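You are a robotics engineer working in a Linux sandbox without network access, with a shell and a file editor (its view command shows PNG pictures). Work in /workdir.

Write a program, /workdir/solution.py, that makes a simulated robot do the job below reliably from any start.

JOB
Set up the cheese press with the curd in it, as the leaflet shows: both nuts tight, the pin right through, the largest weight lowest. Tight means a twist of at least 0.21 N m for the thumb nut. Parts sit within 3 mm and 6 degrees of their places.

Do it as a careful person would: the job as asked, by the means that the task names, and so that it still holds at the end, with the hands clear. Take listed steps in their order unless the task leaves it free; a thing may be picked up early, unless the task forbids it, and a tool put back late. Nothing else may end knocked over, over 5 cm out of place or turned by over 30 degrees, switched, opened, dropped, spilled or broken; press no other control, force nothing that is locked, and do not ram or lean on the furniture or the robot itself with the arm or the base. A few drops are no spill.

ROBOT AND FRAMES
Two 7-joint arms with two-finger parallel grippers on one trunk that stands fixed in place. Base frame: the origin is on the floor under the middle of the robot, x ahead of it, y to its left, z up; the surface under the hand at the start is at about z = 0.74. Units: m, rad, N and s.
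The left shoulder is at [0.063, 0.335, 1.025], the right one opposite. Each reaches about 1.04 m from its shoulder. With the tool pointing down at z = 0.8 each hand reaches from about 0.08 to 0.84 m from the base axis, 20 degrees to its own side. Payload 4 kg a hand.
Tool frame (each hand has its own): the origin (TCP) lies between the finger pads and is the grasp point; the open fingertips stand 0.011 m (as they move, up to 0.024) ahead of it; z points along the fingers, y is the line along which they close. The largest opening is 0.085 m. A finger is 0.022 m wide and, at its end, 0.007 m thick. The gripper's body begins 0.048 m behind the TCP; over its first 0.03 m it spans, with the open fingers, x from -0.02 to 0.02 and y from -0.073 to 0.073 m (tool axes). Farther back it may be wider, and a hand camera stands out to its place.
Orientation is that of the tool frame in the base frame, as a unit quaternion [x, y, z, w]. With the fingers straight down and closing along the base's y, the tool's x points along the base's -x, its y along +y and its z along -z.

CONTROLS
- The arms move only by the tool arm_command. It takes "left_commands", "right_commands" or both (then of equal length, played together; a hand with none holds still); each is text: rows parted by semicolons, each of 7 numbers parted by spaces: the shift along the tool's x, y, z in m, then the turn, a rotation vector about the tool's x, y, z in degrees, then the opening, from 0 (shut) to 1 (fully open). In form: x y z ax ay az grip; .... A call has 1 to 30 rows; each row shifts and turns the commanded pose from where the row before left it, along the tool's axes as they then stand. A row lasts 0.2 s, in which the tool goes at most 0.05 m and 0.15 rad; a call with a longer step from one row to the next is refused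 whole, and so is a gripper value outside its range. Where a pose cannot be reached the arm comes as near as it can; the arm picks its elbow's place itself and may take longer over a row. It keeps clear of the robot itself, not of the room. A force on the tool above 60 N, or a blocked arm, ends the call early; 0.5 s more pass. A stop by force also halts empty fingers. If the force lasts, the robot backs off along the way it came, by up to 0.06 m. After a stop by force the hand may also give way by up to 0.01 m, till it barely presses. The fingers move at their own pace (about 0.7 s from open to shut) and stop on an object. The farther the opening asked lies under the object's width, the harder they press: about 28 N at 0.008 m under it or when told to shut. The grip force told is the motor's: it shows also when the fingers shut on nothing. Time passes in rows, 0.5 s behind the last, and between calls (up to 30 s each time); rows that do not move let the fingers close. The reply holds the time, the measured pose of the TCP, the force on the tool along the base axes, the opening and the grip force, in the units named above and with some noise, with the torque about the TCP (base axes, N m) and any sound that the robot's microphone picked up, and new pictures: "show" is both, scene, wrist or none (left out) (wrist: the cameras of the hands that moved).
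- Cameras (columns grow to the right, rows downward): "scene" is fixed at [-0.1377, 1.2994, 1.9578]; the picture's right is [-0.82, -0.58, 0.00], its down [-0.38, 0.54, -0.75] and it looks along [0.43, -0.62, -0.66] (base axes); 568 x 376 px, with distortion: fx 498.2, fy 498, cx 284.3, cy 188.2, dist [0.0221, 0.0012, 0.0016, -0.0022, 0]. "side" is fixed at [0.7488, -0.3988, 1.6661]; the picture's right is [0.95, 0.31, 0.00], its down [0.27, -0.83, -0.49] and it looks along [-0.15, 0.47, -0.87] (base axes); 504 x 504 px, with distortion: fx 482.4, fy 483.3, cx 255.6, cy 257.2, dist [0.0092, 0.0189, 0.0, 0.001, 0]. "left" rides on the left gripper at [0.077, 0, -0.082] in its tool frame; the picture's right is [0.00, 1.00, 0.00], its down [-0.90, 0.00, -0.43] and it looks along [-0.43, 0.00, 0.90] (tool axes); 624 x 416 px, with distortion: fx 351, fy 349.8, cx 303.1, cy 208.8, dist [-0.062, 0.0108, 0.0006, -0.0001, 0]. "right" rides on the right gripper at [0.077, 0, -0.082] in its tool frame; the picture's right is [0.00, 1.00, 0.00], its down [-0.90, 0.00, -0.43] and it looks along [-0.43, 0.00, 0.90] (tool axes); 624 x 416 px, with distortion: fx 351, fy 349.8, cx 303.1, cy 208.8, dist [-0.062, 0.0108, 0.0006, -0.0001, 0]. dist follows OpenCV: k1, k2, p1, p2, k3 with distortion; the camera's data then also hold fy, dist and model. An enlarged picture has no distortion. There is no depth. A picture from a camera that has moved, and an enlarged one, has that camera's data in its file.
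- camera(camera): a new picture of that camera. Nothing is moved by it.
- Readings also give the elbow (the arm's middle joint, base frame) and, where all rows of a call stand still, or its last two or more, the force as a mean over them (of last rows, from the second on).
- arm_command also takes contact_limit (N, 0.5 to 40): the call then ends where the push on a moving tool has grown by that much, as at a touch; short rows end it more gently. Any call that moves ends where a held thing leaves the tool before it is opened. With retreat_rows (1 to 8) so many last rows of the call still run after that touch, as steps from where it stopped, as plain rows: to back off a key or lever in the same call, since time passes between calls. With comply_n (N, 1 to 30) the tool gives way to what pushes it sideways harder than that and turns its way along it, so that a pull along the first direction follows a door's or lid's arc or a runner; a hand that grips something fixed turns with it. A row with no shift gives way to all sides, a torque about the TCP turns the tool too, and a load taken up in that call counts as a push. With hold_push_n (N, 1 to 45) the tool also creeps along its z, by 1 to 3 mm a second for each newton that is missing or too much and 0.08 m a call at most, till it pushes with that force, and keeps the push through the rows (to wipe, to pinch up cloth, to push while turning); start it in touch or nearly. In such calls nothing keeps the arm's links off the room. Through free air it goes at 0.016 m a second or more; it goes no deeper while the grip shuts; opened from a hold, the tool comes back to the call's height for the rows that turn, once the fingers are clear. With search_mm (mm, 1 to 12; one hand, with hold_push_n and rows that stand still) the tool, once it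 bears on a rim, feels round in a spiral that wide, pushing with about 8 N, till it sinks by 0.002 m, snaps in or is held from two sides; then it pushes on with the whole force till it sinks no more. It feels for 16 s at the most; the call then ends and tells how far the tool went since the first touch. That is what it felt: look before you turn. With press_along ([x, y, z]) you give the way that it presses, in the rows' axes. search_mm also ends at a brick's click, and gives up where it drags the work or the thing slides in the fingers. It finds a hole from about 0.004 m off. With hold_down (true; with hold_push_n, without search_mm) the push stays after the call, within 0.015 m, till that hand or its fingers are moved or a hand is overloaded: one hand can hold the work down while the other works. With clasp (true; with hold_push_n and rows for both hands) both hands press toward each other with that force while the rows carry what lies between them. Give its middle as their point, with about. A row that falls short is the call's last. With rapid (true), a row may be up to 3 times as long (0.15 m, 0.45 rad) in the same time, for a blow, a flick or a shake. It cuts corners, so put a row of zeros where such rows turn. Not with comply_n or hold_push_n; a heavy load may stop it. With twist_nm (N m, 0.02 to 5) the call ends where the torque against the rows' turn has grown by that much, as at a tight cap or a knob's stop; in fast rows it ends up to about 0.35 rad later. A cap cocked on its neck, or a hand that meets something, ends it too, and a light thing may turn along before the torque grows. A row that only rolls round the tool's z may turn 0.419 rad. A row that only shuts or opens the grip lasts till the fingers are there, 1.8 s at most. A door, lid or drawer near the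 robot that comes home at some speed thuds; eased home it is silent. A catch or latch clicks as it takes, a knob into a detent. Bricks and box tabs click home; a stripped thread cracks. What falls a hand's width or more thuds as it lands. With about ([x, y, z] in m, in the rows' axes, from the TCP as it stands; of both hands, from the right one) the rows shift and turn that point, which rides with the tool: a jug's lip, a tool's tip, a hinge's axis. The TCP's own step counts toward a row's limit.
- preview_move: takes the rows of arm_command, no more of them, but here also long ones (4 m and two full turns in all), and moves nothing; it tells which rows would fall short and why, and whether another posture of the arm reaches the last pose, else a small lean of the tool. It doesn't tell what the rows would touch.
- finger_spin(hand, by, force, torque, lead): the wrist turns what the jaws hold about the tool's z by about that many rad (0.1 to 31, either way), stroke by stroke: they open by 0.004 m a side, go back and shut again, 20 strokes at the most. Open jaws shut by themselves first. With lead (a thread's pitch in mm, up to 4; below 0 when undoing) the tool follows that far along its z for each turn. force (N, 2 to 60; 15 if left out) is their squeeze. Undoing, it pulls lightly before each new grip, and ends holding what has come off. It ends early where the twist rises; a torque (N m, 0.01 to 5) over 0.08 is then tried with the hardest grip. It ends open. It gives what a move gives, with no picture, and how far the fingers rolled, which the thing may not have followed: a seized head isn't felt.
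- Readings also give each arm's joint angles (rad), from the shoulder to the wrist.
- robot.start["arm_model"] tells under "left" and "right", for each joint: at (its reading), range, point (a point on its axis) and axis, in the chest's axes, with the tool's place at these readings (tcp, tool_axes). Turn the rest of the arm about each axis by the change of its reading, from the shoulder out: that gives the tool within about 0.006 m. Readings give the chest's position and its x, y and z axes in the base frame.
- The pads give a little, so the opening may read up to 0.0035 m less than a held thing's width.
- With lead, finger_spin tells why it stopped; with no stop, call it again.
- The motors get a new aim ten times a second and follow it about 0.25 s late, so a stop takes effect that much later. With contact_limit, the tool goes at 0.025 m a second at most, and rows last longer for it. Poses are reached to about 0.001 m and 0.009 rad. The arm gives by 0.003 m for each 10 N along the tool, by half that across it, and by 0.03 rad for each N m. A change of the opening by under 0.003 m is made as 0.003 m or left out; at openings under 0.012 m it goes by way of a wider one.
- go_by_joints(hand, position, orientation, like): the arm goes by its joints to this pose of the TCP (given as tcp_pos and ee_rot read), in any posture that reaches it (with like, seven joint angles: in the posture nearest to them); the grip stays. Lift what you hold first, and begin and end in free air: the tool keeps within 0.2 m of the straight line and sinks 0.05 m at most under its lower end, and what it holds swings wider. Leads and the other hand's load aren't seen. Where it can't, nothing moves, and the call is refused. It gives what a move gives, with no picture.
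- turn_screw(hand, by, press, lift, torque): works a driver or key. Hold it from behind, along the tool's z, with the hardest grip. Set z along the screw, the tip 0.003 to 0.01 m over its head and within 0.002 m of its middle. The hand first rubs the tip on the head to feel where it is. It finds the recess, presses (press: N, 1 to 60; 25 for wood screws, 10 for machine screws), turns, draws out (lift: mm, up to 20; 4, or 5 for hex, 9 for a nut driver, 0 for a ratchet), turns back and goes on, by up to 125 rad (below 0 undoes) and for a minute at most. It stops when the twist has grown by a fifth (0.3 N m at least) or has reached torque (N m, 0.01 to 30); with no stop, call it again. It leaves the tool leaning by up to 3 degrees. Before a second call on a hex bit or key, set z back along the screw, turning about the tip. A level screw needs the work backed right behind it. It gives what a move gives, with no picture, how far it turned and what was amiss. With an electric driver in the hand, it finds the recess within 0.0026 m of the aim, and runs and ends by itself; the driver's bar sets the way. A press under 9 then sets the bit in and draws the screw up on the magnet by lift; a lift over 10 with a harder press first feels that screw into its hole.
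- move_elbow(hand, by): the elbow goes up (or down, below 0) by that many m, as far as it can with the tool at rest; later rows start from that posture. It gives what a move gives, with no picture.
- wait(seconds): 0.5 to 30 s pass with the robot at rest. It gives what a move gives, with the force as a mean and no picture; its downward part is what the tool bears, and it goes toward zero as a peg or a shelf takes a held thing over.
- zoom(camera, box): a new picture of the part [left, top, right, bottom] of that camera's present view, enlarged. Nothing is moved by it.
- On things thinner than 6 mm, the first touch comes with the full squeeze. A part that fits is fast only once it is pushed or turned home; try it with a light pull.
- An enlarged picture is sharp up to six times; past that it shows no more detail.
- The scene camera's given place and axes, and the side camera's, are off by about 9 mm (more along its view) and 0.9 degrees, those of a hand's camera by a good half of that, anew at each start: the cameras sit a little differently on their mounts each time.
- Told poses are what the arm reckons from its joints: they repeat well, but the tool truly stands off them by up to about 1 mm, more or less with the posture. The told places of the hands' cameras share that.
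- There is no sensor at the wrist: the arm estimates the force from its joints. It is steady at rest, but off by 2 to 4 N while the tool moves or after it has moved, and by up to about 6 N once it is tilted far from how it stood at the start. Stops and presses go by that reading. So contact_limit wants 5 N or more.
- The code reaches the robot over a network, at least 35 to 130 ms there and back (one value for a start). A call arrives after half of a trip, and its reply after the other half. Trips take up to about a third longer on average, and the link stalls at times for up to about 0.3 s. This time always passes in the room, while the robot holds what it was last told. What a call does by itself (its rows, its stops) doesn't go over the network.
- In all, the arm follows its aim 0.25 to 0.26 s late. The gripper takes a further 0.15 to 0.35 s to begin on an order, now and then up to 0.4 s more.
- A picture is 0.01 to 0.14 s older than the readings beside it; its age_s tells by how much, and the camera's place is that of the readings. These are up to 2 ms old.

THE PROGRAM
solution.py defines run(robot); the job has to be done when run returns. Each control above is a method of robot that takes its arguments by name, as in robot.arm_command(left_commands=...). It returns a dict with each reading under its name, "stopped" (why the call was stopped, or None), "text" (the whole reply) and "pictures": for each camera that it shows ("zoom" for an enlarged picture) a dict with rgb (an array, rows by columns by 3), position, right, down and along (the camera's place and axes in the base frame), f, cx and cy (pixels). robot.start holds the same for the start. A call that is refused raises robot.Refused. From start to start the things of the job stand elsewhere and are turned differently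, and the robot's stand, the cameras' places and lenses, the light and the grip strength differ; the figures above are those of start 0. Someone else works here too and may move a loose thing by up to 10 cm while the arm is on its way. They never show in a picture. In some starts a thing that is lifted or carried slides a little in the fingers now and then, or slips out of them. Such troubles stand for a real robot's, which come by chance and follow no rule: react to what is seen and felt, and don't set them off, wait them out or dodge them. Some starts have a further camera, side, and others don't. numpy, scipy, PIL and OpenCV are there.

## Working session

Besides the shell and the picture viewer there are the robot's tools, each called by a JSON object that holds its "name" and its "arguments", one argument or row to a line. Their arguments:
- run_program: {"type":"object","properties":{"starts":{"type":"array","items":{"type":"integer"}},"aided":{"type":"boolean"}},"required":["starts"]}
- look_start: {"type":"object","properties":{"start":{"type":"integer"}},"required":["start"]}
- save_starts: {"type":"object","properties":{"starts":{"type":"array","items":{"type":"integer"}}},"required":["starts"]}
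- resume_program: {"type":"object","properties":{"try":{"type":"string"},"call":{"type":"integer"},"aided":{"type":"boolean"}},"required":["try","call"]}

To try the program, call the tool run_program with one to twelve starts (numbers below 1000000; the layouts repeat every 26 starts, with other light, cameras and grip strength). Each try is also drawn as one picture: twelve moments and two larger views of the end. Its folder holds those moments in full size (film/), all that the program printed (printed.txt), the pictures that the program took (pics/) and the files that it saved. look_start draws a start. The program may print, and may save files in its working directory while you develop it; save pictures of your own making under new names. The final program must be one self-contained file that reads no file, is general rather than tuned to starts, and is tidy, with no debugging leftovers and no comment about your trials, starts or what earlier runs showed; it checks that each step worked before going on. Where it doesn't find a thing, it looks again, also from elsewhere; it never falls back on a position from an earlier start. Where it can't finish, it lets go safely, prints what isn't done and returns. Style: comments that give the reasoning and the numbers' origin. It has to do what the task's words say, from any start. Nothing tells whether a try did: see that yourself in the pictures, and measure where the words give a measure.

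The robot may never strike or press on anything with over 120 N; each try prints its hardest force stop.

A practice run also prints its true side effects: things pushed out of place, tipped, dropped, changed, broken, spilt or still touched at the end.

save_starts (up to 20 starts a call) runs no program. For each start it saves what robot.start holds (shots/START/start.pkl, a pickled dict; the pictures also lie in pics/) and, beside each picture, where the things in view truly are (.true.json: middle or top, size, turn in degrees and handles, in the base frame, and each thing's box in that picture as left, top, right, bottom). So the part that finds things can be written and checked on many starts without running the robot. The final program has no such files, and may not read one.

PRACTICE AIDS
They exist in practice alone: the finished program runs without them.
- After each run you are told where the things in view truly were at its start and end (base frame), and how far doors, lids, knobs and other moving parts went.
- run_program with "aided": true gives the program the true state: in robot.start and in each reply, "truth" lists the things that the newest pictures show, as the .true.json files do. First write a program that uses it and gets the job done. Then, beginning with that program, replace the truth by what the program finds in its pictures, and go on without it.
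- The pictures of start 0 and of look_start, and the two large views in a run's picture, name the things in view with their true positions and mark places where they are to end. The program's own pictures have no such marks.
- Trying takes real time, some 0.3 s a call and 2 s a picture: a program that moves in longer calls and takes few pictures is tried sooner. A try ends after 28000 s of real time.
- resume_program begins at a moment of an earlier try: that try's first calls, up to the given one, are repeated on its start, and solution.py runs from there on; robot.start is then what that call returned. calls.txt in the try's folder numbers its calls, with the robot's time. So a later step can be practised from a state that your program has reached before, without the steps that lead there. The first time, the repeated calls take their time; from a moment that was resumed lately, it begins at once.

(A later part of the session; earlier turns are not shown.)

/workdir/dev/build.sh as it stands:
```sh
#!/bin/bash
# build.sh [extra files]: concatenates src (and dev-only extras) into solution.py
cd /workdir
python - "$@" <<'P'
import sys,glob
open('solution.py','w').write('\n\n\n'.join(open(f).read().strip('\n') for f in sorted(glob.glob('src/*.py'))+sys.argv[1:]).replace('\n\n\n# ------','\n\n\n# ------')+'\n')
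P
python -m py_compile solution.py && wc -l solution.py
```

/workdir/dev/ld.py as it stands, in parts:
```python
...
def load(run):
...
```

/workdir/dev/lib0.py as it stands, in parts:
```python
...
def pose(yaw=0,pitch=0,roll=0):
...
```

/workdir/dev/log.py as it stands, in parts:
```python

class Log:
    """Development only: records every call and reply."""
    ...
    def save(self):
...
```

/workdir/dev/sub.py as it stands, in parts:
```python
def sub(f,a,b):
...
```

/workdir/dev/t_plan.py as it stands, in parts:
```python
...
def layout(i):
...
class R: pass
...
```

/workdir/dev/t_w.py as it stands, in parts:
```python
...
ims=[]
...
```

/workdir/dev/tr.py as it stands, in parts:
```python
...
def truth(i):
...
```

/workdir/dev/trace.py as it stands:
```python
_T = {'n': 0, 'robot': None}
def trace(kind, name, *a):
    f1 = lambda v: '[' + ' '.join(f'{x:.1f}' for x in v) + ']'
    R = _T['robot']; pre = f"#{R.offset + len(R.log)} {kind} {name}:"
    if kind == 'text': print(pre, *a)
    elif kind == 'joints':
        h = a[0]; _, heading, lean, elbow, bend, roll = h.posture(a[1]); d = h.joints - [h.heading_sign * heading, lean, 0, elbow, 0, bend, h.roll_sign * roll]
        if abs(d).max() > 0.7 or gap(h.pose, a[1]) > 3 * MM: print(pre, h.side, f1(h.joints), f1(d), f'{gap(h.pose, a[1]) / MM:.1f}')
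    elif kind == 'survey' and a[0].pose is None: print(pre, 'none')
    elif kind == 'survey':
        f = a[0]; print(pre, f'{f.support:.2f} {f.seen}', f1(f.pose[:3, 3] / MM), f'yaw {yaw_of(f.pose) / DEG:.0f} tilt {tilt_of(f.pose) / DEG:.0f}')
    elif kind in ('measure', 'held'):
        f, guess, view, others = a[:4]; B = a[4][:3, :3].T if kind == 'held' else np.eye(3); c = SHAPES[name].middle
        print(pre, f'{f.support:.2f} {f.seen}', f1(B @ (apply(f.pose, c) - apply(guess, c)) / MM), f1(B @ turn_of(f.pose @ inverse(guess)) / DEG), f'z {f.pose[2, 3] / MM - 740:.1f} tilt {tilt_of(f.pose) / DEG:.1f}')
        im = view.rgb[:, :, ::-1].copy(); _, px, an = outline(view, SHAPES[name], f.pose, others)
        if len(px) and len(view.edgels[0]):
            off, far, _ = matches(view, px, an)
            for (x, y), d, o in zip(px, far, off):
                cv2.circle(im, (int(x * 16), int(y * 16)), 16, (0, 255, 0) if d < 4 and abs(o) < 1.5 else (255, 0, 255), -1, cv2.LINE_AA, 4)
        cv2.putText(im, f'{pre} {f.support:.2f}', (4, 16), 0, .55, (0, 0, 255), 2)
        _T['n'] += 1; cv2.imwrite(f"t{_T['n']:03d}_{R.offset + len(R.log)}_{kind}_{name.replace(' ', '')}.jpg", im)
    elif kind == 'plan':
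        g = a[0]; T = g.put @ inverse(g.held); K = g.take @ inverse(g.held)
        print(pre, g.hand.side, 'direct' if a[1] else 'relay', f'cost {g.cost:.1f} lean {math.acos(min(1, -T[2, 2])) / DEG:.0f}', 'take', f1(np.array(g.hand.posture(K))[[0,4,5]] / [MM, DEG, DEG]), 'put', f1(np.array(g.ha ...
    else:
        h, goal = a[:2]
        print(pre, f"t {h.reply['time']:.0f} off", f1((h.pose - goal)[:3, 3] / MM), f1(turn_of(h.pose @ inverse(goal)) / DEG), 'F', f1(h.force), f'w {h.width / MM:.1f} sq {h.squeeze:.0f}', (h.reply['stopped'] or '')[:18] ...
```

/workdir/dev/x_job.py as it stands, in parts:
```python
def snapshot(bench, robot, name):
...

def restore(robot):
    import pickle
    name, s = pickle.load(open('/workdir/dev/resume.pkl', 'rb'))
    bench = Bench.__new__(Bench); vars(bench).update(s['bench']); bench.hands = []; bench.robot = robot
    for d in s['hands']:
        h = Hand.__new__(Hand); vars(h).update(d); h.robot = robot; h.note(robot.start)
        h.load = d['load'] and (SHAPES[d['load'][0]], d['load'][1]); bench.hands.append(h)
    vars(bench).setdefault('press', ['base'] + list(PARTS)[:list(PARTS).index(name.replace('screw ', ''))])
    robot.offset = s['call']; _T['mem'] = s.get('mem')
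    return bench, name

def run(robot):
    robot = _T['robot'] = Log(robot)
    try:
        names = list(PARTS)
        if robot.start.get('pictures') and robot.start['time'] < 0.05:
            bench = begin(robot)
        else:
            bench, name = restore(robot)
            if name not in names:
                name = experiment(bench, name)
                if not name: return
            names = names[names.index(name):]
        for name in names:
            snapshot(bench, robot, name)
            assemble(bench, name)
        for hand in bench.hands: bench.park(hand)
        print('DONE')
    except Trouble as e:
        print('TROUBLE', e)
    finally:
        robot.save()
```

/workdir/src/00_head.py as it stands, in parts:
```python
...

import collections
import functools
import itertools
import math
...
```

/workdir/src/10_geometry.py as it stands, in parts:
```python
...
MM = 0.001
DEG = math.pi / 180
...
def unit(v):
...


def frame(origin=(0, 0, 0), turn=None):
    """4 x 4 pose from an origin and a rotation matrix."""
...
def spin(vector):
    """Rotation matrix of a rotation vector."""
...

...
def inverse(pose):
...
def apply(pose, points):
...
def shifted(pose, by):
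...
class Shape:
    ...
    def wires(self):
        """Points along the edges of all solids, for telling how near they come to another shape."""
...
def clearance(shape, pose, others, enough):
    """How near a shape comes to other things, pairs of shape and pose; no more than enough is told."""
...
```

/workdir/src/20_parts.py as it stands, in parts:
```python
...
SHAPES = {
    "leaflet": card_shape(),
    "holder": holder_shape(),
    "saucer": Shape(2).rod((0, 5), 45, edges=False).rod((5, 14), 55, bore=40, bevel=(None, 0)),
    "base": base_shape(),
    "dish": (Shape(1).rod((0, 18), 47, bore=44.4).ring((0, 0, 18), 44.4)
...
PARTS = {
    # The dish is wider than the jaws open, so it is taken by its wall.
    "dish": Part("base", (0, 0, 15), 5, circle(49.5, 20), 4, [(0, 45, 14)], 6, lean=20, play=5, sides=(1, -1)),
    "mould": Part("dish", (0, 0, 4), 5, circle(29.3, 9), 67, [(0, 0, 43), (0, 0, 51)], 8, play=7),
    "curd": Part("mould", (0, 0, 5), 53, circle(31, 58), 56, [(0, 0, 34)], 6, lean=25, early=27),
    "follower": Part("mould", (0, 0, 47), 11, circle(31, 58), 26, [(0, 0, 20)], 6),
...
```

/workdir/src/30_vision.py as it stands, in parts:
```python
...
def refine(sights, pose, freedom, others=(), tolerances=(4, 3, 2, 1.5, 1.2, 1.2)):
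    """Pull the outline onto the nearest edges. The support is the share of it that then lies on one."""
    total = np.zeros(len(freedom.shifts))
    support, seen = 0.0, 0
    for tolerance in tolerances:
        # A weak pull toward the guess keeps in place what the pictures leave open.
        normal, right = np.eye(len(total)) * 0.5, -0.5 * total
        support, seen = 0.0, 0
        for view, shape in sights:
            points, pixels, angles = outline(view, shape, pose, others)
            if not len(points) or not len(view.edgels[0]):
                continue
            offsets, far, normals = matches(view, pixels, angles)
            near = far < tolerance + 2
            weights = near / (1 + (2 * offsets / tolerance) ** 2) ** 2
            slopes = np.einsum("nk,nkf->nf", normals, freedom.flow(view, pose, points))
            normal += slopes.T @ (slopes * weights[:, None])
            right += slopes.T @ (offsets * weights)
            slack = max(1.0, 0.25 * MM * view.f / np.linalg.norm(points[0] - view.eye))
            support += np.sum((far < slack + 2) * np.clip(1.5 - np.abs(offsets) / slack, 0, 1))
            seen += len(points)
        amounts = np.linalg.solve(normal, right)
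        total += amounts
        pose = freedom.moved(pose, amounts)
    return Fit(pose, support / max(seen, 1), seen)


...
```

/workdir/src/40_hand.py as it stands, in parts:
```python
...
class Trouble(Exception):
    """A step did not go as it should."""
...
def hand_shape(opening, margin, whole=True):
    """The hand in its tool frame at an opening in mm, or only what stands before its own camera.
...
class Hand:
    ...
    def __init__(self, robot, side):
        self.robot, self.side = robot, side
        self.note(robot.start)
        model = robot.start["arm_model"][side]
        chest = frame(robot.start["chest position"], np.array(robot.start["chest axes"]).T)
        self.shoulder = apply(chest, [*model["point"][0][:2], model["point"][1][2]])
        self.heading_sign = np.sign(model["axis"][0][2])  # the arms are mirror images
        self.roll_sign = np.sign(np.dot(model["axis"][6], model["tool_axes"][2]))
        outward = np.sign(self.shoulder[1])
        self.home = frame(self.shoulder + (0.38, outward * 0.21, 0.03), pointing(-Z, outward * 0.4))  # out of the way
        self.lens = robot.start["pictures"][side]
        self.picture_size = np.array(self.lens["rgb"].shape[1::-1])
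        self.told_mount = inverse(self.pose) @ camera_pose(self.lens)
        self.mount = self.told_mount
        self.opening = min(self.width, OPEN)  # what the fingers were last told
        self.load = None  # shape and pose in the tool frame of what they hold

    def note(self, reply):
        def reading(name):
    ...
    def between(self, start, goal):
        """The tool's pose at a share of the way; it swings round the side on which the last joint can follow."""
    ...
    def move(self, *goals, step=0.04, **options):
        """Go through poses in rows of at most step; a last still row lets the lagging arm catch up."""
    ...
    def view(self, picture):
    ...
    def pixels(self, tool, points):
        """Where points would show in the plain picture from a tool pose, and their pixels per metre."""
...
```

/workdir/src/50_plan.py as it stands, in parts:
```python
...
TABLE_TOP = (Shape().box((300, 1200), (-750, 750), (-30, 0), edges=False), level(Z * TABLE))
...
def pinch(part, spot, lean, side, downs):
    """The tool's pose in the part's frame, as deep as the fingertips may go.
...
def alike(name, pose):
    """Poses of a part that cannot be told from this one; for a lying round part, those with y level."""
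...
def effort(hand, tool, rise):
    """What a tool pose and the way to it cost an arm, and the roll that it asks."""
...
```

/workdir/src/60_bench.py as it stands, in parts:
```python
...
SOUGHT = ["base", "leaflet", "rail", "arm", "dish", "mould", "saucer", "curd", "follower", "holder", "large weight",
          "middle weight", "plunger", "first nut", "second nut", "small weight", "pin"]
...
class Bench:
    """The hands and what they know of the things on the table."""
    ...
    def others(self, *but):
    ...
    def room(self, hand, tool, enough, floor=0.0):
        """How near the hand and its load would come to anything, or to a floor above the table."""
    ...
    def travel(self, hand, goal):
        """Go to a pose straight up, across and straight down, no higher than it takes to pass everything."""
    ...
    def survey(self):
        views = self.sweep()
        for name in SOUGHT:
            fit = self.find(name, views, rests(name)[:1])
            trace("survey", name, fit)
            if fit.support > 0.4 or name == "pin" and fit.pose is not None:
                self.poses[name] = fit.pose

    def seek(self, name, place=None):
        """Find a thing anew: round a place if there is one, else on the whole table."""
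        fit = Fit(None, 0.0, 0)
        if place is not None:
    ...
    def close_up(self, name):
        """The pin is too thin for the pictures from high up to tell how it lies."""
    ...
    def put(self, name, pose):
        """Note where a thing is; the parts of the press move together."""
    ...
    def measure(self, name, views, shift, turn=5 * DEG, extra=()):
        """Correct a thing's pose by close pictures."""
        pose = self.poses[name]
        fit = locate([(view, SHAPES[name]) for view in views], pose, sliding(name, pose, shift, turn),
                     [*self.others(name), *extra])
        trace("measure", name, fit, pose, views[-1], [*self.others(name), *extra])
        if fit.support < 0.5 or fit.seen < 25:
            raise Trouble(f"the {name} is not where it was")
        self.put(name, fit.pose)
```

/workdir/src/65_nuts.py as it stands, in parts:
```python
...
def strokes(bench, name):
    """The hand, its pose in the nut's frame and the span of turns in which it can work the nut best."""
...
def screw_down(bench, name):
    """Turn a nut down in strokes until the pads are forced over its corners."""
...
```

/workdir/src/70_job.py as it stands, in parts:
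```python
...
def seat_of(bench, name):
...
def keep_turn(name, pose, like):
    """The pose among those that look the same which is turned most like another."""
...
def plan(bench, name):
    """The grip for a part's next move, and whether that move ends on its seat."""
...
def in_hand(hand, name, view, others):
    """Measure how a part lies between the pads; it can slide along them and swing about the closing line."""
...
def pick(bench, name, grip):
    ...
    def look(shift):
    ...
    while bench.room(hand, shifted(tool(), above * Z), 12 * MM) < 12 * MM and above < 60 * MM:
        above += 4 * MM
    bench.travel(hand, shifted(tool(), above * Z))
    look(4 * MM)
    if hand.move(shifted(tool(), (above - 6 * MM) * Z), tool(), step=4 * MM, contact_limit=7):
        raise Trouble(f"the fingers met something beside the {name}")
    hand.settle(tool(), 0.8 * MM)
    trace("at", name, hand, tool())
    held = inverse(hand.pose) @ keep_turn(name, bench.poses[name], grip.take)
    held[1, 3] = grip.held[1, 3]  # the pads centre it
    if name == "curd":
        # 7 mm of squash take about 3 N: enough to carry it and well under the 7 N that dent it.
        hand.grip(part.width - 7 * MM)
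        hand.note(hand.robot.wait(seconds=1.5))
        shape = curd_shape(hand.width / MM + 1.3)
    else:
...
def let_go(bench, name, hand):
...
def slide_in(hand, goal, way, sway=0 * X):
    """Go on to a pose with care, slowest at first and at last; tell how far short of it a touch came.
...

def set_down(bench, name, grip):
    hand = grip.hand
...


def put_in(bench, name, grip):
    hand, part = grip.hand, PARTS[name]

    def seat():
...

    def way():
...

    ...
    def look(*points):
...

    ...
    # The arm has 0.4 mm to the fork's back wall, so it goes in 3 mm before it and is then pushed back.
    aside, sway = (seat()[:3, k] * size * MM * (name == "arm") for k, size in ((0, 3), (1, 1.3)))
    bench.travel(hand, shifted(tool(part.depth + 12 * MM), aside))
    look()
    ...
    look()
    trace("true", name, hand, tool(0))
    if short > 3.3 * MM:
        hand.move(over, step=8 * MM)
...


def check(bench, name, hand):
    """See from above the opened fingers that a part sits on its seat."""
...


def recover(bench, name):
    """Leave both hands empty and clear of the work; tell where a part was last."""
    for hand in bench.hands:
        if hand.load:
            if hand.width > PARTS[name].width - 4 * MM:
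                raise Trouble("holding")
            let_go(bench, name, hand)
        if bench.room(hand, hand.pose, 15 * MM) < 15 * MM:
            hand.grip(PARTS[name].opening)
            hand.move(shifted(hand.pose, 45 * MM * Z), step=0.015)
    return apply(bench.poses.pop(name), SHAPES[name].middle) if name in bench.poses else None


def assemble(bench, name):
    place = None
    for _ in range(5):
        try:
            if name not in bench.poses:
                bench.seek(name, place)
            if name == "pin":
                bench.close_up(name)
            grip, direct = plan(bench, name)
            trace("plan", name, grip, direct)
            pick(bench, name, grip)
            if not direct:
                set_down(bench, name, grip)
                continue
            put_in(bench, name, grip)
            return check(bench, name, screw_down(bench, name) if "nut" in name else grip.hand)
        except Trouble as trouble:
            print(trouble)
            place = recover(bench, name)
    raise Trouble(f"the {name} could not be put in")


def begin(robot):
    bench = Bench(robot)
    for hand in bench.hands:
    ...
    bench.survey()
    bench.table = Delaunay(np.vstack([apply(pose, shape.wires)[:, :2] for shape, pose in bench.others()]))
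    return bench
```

View /workdir/dev/v.png

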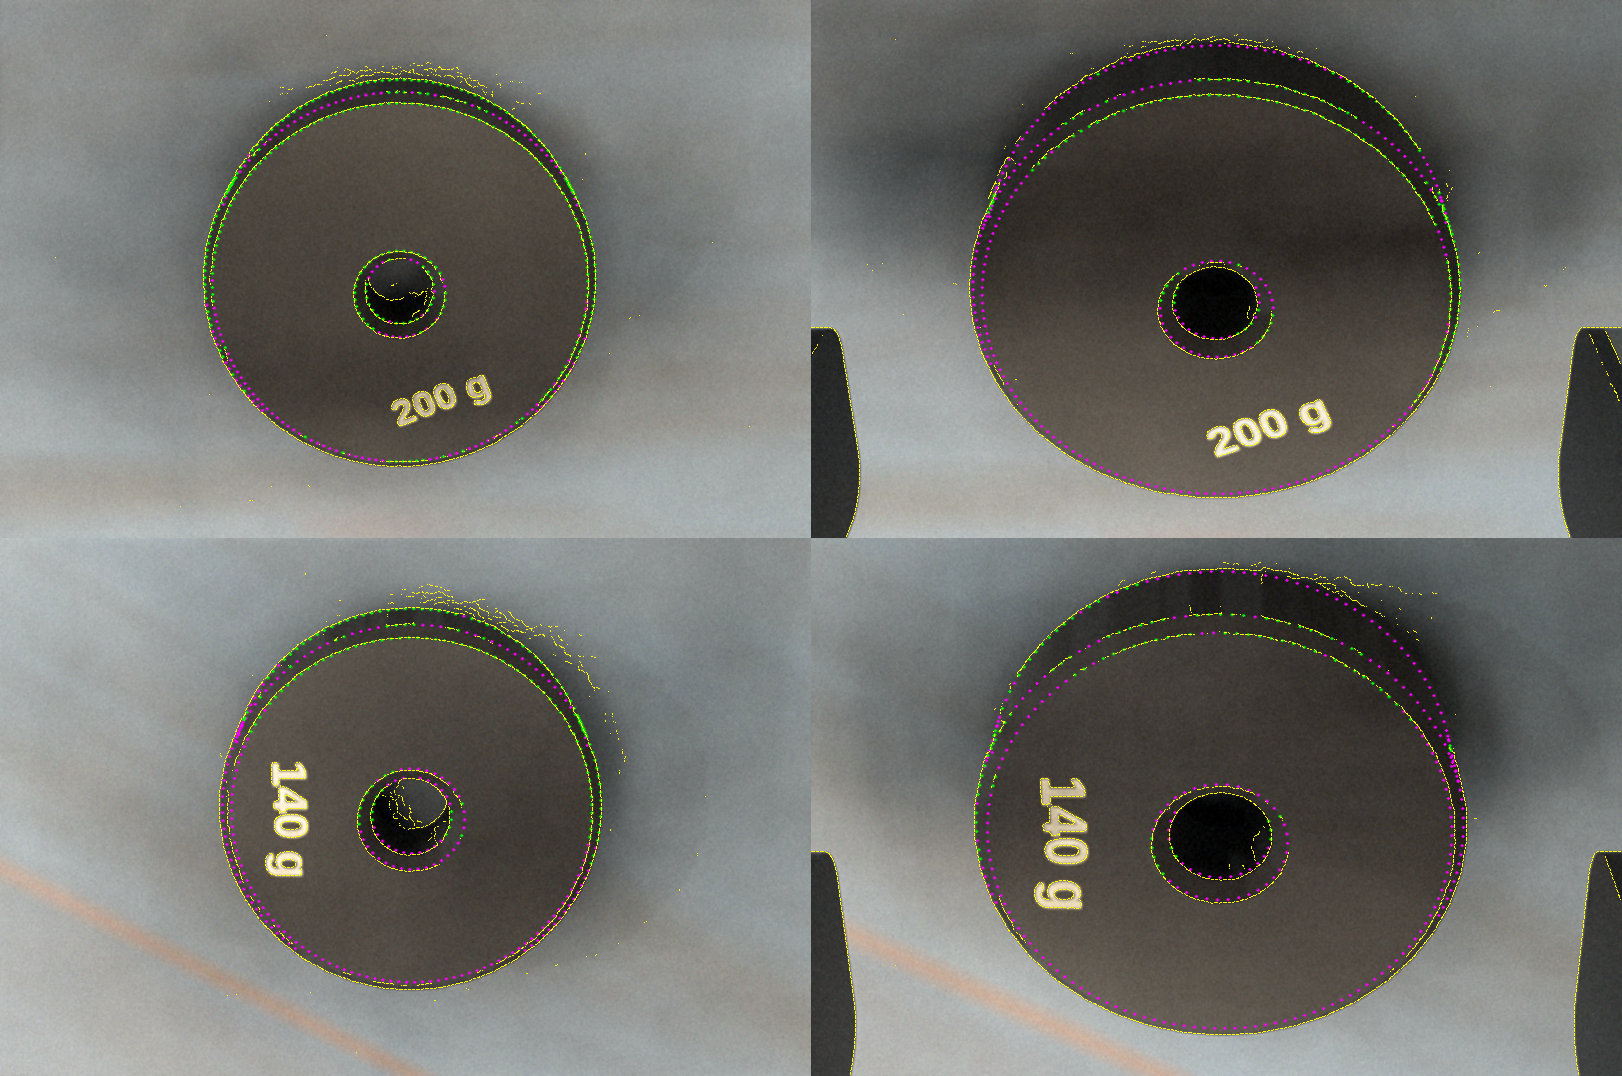

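```bash
cd /workdir; python - <<'P'
import sys; sys.path.insert(0,'dev')
from sub import *
sub('src/30_vision.py','''            near = far < tolerance + 2
            weights = near / (1 + (2 * offsets / tolerance) ** 2) ** 2
''','''            # The shapes are true to about a third of a millimetre, which in a close picture is several pixels.
            slack = max(1.0, 0.33 * MM * view.f / np.linalg.norm(points[0] - view.eye))
            reach = max(tolerance, 1.2 * slack)
            weights = (far < reach + 2) / (1 + (2 * offsets / reach) ** 2) ** 2
''')
sub('src/30_vision.py','''            slack = max(1.0, 0.25 * MM * view.f / np.linalg.norm(points[0] - view.eye))
''','')
sub('src/00_head.py','import collections\n','import collections\nimport contextlib\n')
sub('src/60_bench.py','if fit.support < 0.5 or fit.seen < 25:','if fit.support < 0.45 or fit.seen < 25:')
sub('src/60_bench.py','''                self.poses[name] = fit.pose

    def seek''','''                self.poses[name] = fit.pose
        # Whatever lies between the things is sure to be table.
        self.table = Delaunay(np.vstack([apply(pose, shape.wires)[:, :2] for shape, pose in self.others()]))

    def seek''')
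sub('src/70_job.py','''    bench.table = Delaunay(np.vstack([apply(pose, shape.wires)[:, :2] for shape, pose in bench.others()]))
''','')
sub('src/40_hand.py','''        self.load = None  # shape and pose in the tool frame of what they hold
''','''        self.load = None  # shape and pose in the tool frame of what they hold
        self.origin = None  # where they took it from
''')
sub('src/70_job.py','''    held = inverse(hand.pose) @ keep_turn(name, bench.poses[name], grip.take)
''','''    hand.origin = keep_turn(name, bench.poses[name], grip.take)
    held = inverse(hand.pose) @ hand.origin
''')
between('src/70_job.py','def set_down(','def put_in(','''def set_down(bench, name, hand, pose):
    """Stand a part on the table. If it is not seen in the hand, the touch alone finds the table."""
    bench.travel(hand, shifted(pose, 25 * MM * Z) @ inverse(hand.load[1]))
    with contextlib.suppress(Trouble):
        in_hand(hand, name, hand.look(apply(hand.pose @ hand.load[1], hand.load[0].wires[::5]), 8 * MM), bench.others())
    slide_in(hand, shifted(pose, -MM * Z) @ inverse(hand.load[1]), -Z)
    let_go(bench, name, hand)
    bench.poses[name] = pose


''')
sub('src/70_job.py','''def put_in(bench, name, grip):
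''','''def put_in(bench, name, grip, nudge):
    """Bring a held part onto its seat, aiming a nudge beside it, and let go; where it sticks, keep hold."""
''')
sub('src/70_job.py','''    aside, sway = (seat()[:3, k] * size * MM * (name == "arm") for k, size in ((0, 3), (1, 1.3)))
''','''    x, y = seat()[:3, :2].T * MM
    back, sway = (3 * x, 1.3 * y) if name == "arm" else (0 * x, 0 * y)
    aside = back + nudge[0] * x + nudge[1] * y
''')
between('src/70_job.py','    look()\n    trace("true"','def check(','''    with contextlib.suppress(Trouble):  # it may have slid in the pads instead of going in
        look()
    trace("true", name, hand, tool(0))
    if max(short - MM, (tool(part.early)[:3, 3] - hand.pose[:3, 3]) @ way() - MM) > 2.3 * MM:
        print(f"the {name} stuck {short / MM:.0f} mm short of its seat")
        hand.move(shifted(over, -8 * MM * way()), step=8 * MM)
        return False
    if back.any():
        slide_in(hand, shifted(hand.pose, -1.3 * back), -unit(back))
        trace("back", name, hand, tool(0))
    let_go(bench, name, hand)
    bench.poses[name] = seat()
    return True


''')
between('src/70_job.py','def recover(','def begin(','''def recover(bench, name):
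    """Leave both hands empty and clear of the work; tell where the part was last."""
    for hand in bench.hands:
        if hand.load and hand.width > PARTS[name].width - (9 if name == "curd" else 3.5) * MM:
            set_down(bench, name, hand, hand.origin)
        elif hand.load:
            let_go(bench, name, hand)
        if bench.room(hand, hand.pose, 15 * MM) < 15 * MM:
            hand.grip(PARTS[name].opening)
            hand.move(shifted(hand.pose, 45 * MM * Z), step=0.015)
    return apply(bench.poses.pop(name), SHAPES[name].middle) if name in bench.poses else None


def assemble(bench, name):
    place = None
    for _ in range(6):
        try:
            if name not in bench.poses:
                bench.seek(name, place)
            if name == "pin":
                bench.close_up(name)
            grip, direct = plan(bench, name)
            trace("plan", name, grip, direct)
            pick(bench, name, grip)
            if not direct:
                set_down(bench, name, grip.hand, grip.put)
                continue
            if not any(put_in(bench, name, grip, nudge) for nudge in ((0, 0), (0, 0), (1, 1), (-1, -1))):
                raise Trouble(f"the {name} does not go in")
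            return check(bench, name, screw_down(bench, name) if "nut" in name else grip.hand)
        except Trouble as trouble:
            print('TROUBLE', trouble)
            place = recover(bench, name)
    raise Trouble(f"the {name} could not be put in")


''')
sub('dev/trace.py','abs(d).max() > 0.7','abs(d).max() > 1.4')
sub('dev/x_job.py',"print('TROUBLE', e)","print('GAVE UP', e)")
sub('dev/x_job.py',"h.robot = robot;","h.robot = robot; h.origin = None;")
# full trace into a file, only a short digest into the printed output
s=open('dev/trace.py').read()
s=s.replace("_T = {'n': 0, 'robot': None}\n","""_T = {'n': 0, 'robot': None, 'brief': []}
import builtins
def print(*a):
    t = ' '.join(map(str, a)); open('trace.txt', 'a').write(t + '\\n')
    if not t.startswith('#'): builtins.print(f"[{_T['robot'].offset + len(_T['robot'].log)}]", t[:170])
""")
open('dev/trace.py','w').write(s)
P
python dev/t_w.py; cat > dev/t_plan2.py <<'P'
exec(open('/workdir/dev/t_plan.py').read().split("if __name__")[0])
def trace(*a): pass
for i in map(int,sys.argv[1:]) if len(sys.argv)>1 else range(26):
    r=R(); r.start=pickle.load(open(f'/workdir/shots/{i}/start.pkl','rb')); B=Bench(r); tr=truth(i)
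    lf=[t for t in tr if t['name']=='leaflet']
    import tr as TR
    B.poses=W=layout(i) if not lf else None
    o=f'{i:2d}'; t0=time.time()
    b=W['base']; W['leaflet']=frame([b[0,3]+0.19,b[1,3],0.751],spin(-Y*55*DEG))
    B.table=Delaunay(np.vstack([apply(pose, shape.wires)[:, :2] for shape, pose in B.others()]))
    for n,p in PARTS.items():
        for k in range(3):
            try: g,direct=plan(B,n)
            except Trouble: o+=f' {n[:3]} FAIL'; break
            if g.cost>4 or not direct or k: T=g.put@inverse(g.held); o+=f" {n[:3]} {g.hand.side[0].upper()}{math.acos(min(1,-T[2,2]))/DEG*np.sign(T[2,0]+.01):.0f} {g.cost:.1f}"+('' if direct else '>')
            if direct: break
            W[n]=g.put
        W[n]=seat_of(B,n)
        if 'nut' in n:
            h,tool,low,span=strokes(B,n); o+=f' [{h.side[0]}{math.acos(-tool[2,2])/DEG:.0f}/{span/DEG:.0f}]'
    print(o,'%.0fs'%(time.time()-t0),flush=True)
P
cat dev/tr.py; python dev/t_plan2.py 2>&1 | tail -30
```

```text
large weight 0.8126981362219865 16.293982 5.4092665 5.1871094832279585
large weight 0.6345117534132307 18.090652 5.5383215 6.471187505042147
middle weight 0.7053193544202936 13.186773 5.5865393 6.029718703300858
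middle weight 0.5714313661378164 19.57986 5.684244 7.778448550690411
import json,glob
def truth(i):
    d={}
    for f in glob.glob(f'/workdir/shots/{i}/pics/*.true.json'):
        for t in json.load(open(f))['things']:
            d[(t['name'],tuple(t['centre']))]=t
    return list(d.values())
if __name__=='__main__':
    names=sorted({t['name'] for i in range(26) for t in truth(i)})
    for n in names:
        print(n, {tuple(t['size']) for i in range(26) for t in truth(i) if t['name']==n})
        s=''
        for i in range(26):
            for t in truth(i):
                if t['name']==n: s+=f" {i}:({t['centre'][0]:.2f},{t['centre'][1]:.2f},{t['centre'][2]:.3f},{t['yaw']:.0f}"+(f",t{t['tilt']}" if t['tilt'] else '')+')'
        print(s)
 0 [l0/60] [l23/97] pin FAIL lar R30 5.8 mid L30 4.5 sma L30 4.5 8s
 1 [l0/60] [r15/120] 5s
 2 fol L23 4.3 [l0/60] [r15/120] pin R-8 0.6> pin L0 0.6 7s
 3 rai R-38 15.6 [l30/52] [l15/120] arm R45 10.7 pin R0 0.3> pin L0 0.8 11s
 4 [l0/60] [l0/180] 6s
 5 [l0/60] [r0/180] pin R23 2.4> pin L0 0.9 9s
 6 [l0/60] [l0/180] 6s
 7 [l30/60] [l15/120] arm L30 9.0 pin R30 4.5> pin R15 4.3 lar R30 5.1 10s
 8 rai L15 7.4 [l30/37] [l23/105] arm L-23 7.7 pin R0 0.2> pin L0 0.6 10s
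 9 [l0/60] [l0/180] 6s
10 rai L15 4.4 [l0/60] [l23/90] pin FAIL 8s
11 [l0/60] [r0/180] 6s
12 mou L23 2.6> mou L8 0.3 [l0/60] [r0/180] pin R0 0.8> pin L0 0.8 10s
13 rai L15 5.7 [l30/37] [l23/105] arm L-23 7.3 pin FAIL 10s
14 [l0/60] [l0/180] pin FAIL 8s
15 [l0/60] [l0/180] pin L38 8.1 8s
16 [r0/60] [r0/180] 6s
17 mou L0 0.0> mou R15 3.8 [r30/52] [r15/97] arm L-23 6.0 pin FAIL 11s
18 [r0/60] [r0/180] 6s
19 [l0/60] [r0/180] pin R8 0.6> pin L0 0.9 8s
20 rai L15 4.7 [l8/37] [l23/90] arm L-15 4.0 pin L30 4.9 5s
21 rai L0 5.4 [l0/60] [l15/105] arm R45 11.7 pin R0 0.6> pin L0 0.7 10s
22 [l0/60] [l23/112] pin FAIL lar R23 4.3 mid R23 4.3 sma R23 4.3 7s
23 [l0/60] [r0/180] pin R45 10.6 8s
24 mou FAIL rai L-30 12.4 [l30/52] [l23/112] arm L38 11.3 pin FAIL lar R30 4.5 sma L30 4.5 13s
25 [l0/60] [l0/180] pin FAIL 8s
```

```bash
cd /workdir; cat > dev/t_pin.py <<'P'
exec(open('/workdir/dev/t_plan.py').read().split("if __name__")[0])
def trace(*a): pass
ims=[]
for i,n in [(0,'pin'),(10,'pin'),(13,'pin'),(14,'pin'),(17,'pin'),(22,'pin'),(24,'pin'),(25,'pin'),(24,'mould')]:
    r=R(); r.start=pickle.load(open(f'/workdir/shots/{i}/start.pkl','rb')); B=Bench(r); W=layout(i)
    b=W['base']; W['leaflet']=frame([b[0,3]+0.19,b[1,3],0.751],spin(-Y*55*DEG))
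    part=PARTS[n]; P=W[n]; rel=inverse(W['holder'])@P
    print(i,n,'at',P[:3,3]*1000,'axis',P[:3,2],'in holder',rel[:3,3]*1000,rel[:3,2], [ (t['centre'][2],t['tilt']) for t in truth(i) if t['name']=='pivot pin'])
    floor = apply(P, SHAPES[n].wires)[:, 2].min(); rows=[]
    for spot,lean,side in itertools.product(part.spots,part.leans,part.sides):
        for pose in alike(n,P):
            tool=pose@pinch(part,spot,lean,side,[(-pose[2,:3],apply(pose,spot)[2]-floor-2.3*MM),(part.down,part.dip)])
            e=min(effort(h,tool,.07*Z)[0] for h in B.hands)
            if e<math.inf:
                sh=hand_shape(round(part.opening/MM),2)
                c={k:clearance(sh,tool,[(SHAPES[k],v)],.01)*1000 for k,v in W.items()}; c['table']=clearance(sh,tool,[TABLE_TOP],.01)*1000
                k=min(c,key=c.get); rows.append((round(c[k],1),k,round(e,1),round(lean/DEG),side,spot[2]))
    print('   ',len(rows),sorted(rows,reverse=True)[:3])
P
python dev/t_pin.py | sed 's/np.float64//g'
```

```text
0 pin at [ 824.07 -182.62  757.99] axis [-0.67  0.22  0.71] in holder [ 61.13 -30.29  17.99] [-0.56 -0.44  0.71] [(0.747, 135)]
    0 []Traceback (most recent call last):
  File "/workdir/dev/t_pin.py", line 7, in <module>
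    part=PARTS[n]; P=W[n]; rel=inverse(W['holder'])@P
                                       ~^^^^^^^^^^
KeyError: 'holder'
```

```bash
cd /workdir; cat > dev/x_pins.py <<'P'
def run(robot):
    robot = _T['robot'] = Log(robot)
    try:
        bench = begin(robot)
        print('missing', [n for n in SOUGHT if n not in bench.poses])
        bench.close_up('pin')
        snapshot(bench, robot, 'dish')
        real = dict(bench.poses)
        for n in list(PARTS)[:9]: bench.poses[n] = seat_of(bench, n)
        grip, direct = plan(bench, 'pin'); trace('plan', 'pin', grip, direct)
        bench.poses = real
        pick(bench, 'pin', grip)
        set_down(bench, 'pin', grip.hand, grip.hand.origin)
        grip.hand.move(shifted(grip.hand.pose, .05 * Z))
    except Trouble as e:
        print('GAVE UP', e)
    finally:
        robot.save()
P
dev/build.sh dev/log.py dev/trace.py dev/x_job.py dev/x_pins.py
```

```text
1691 solution.py
```

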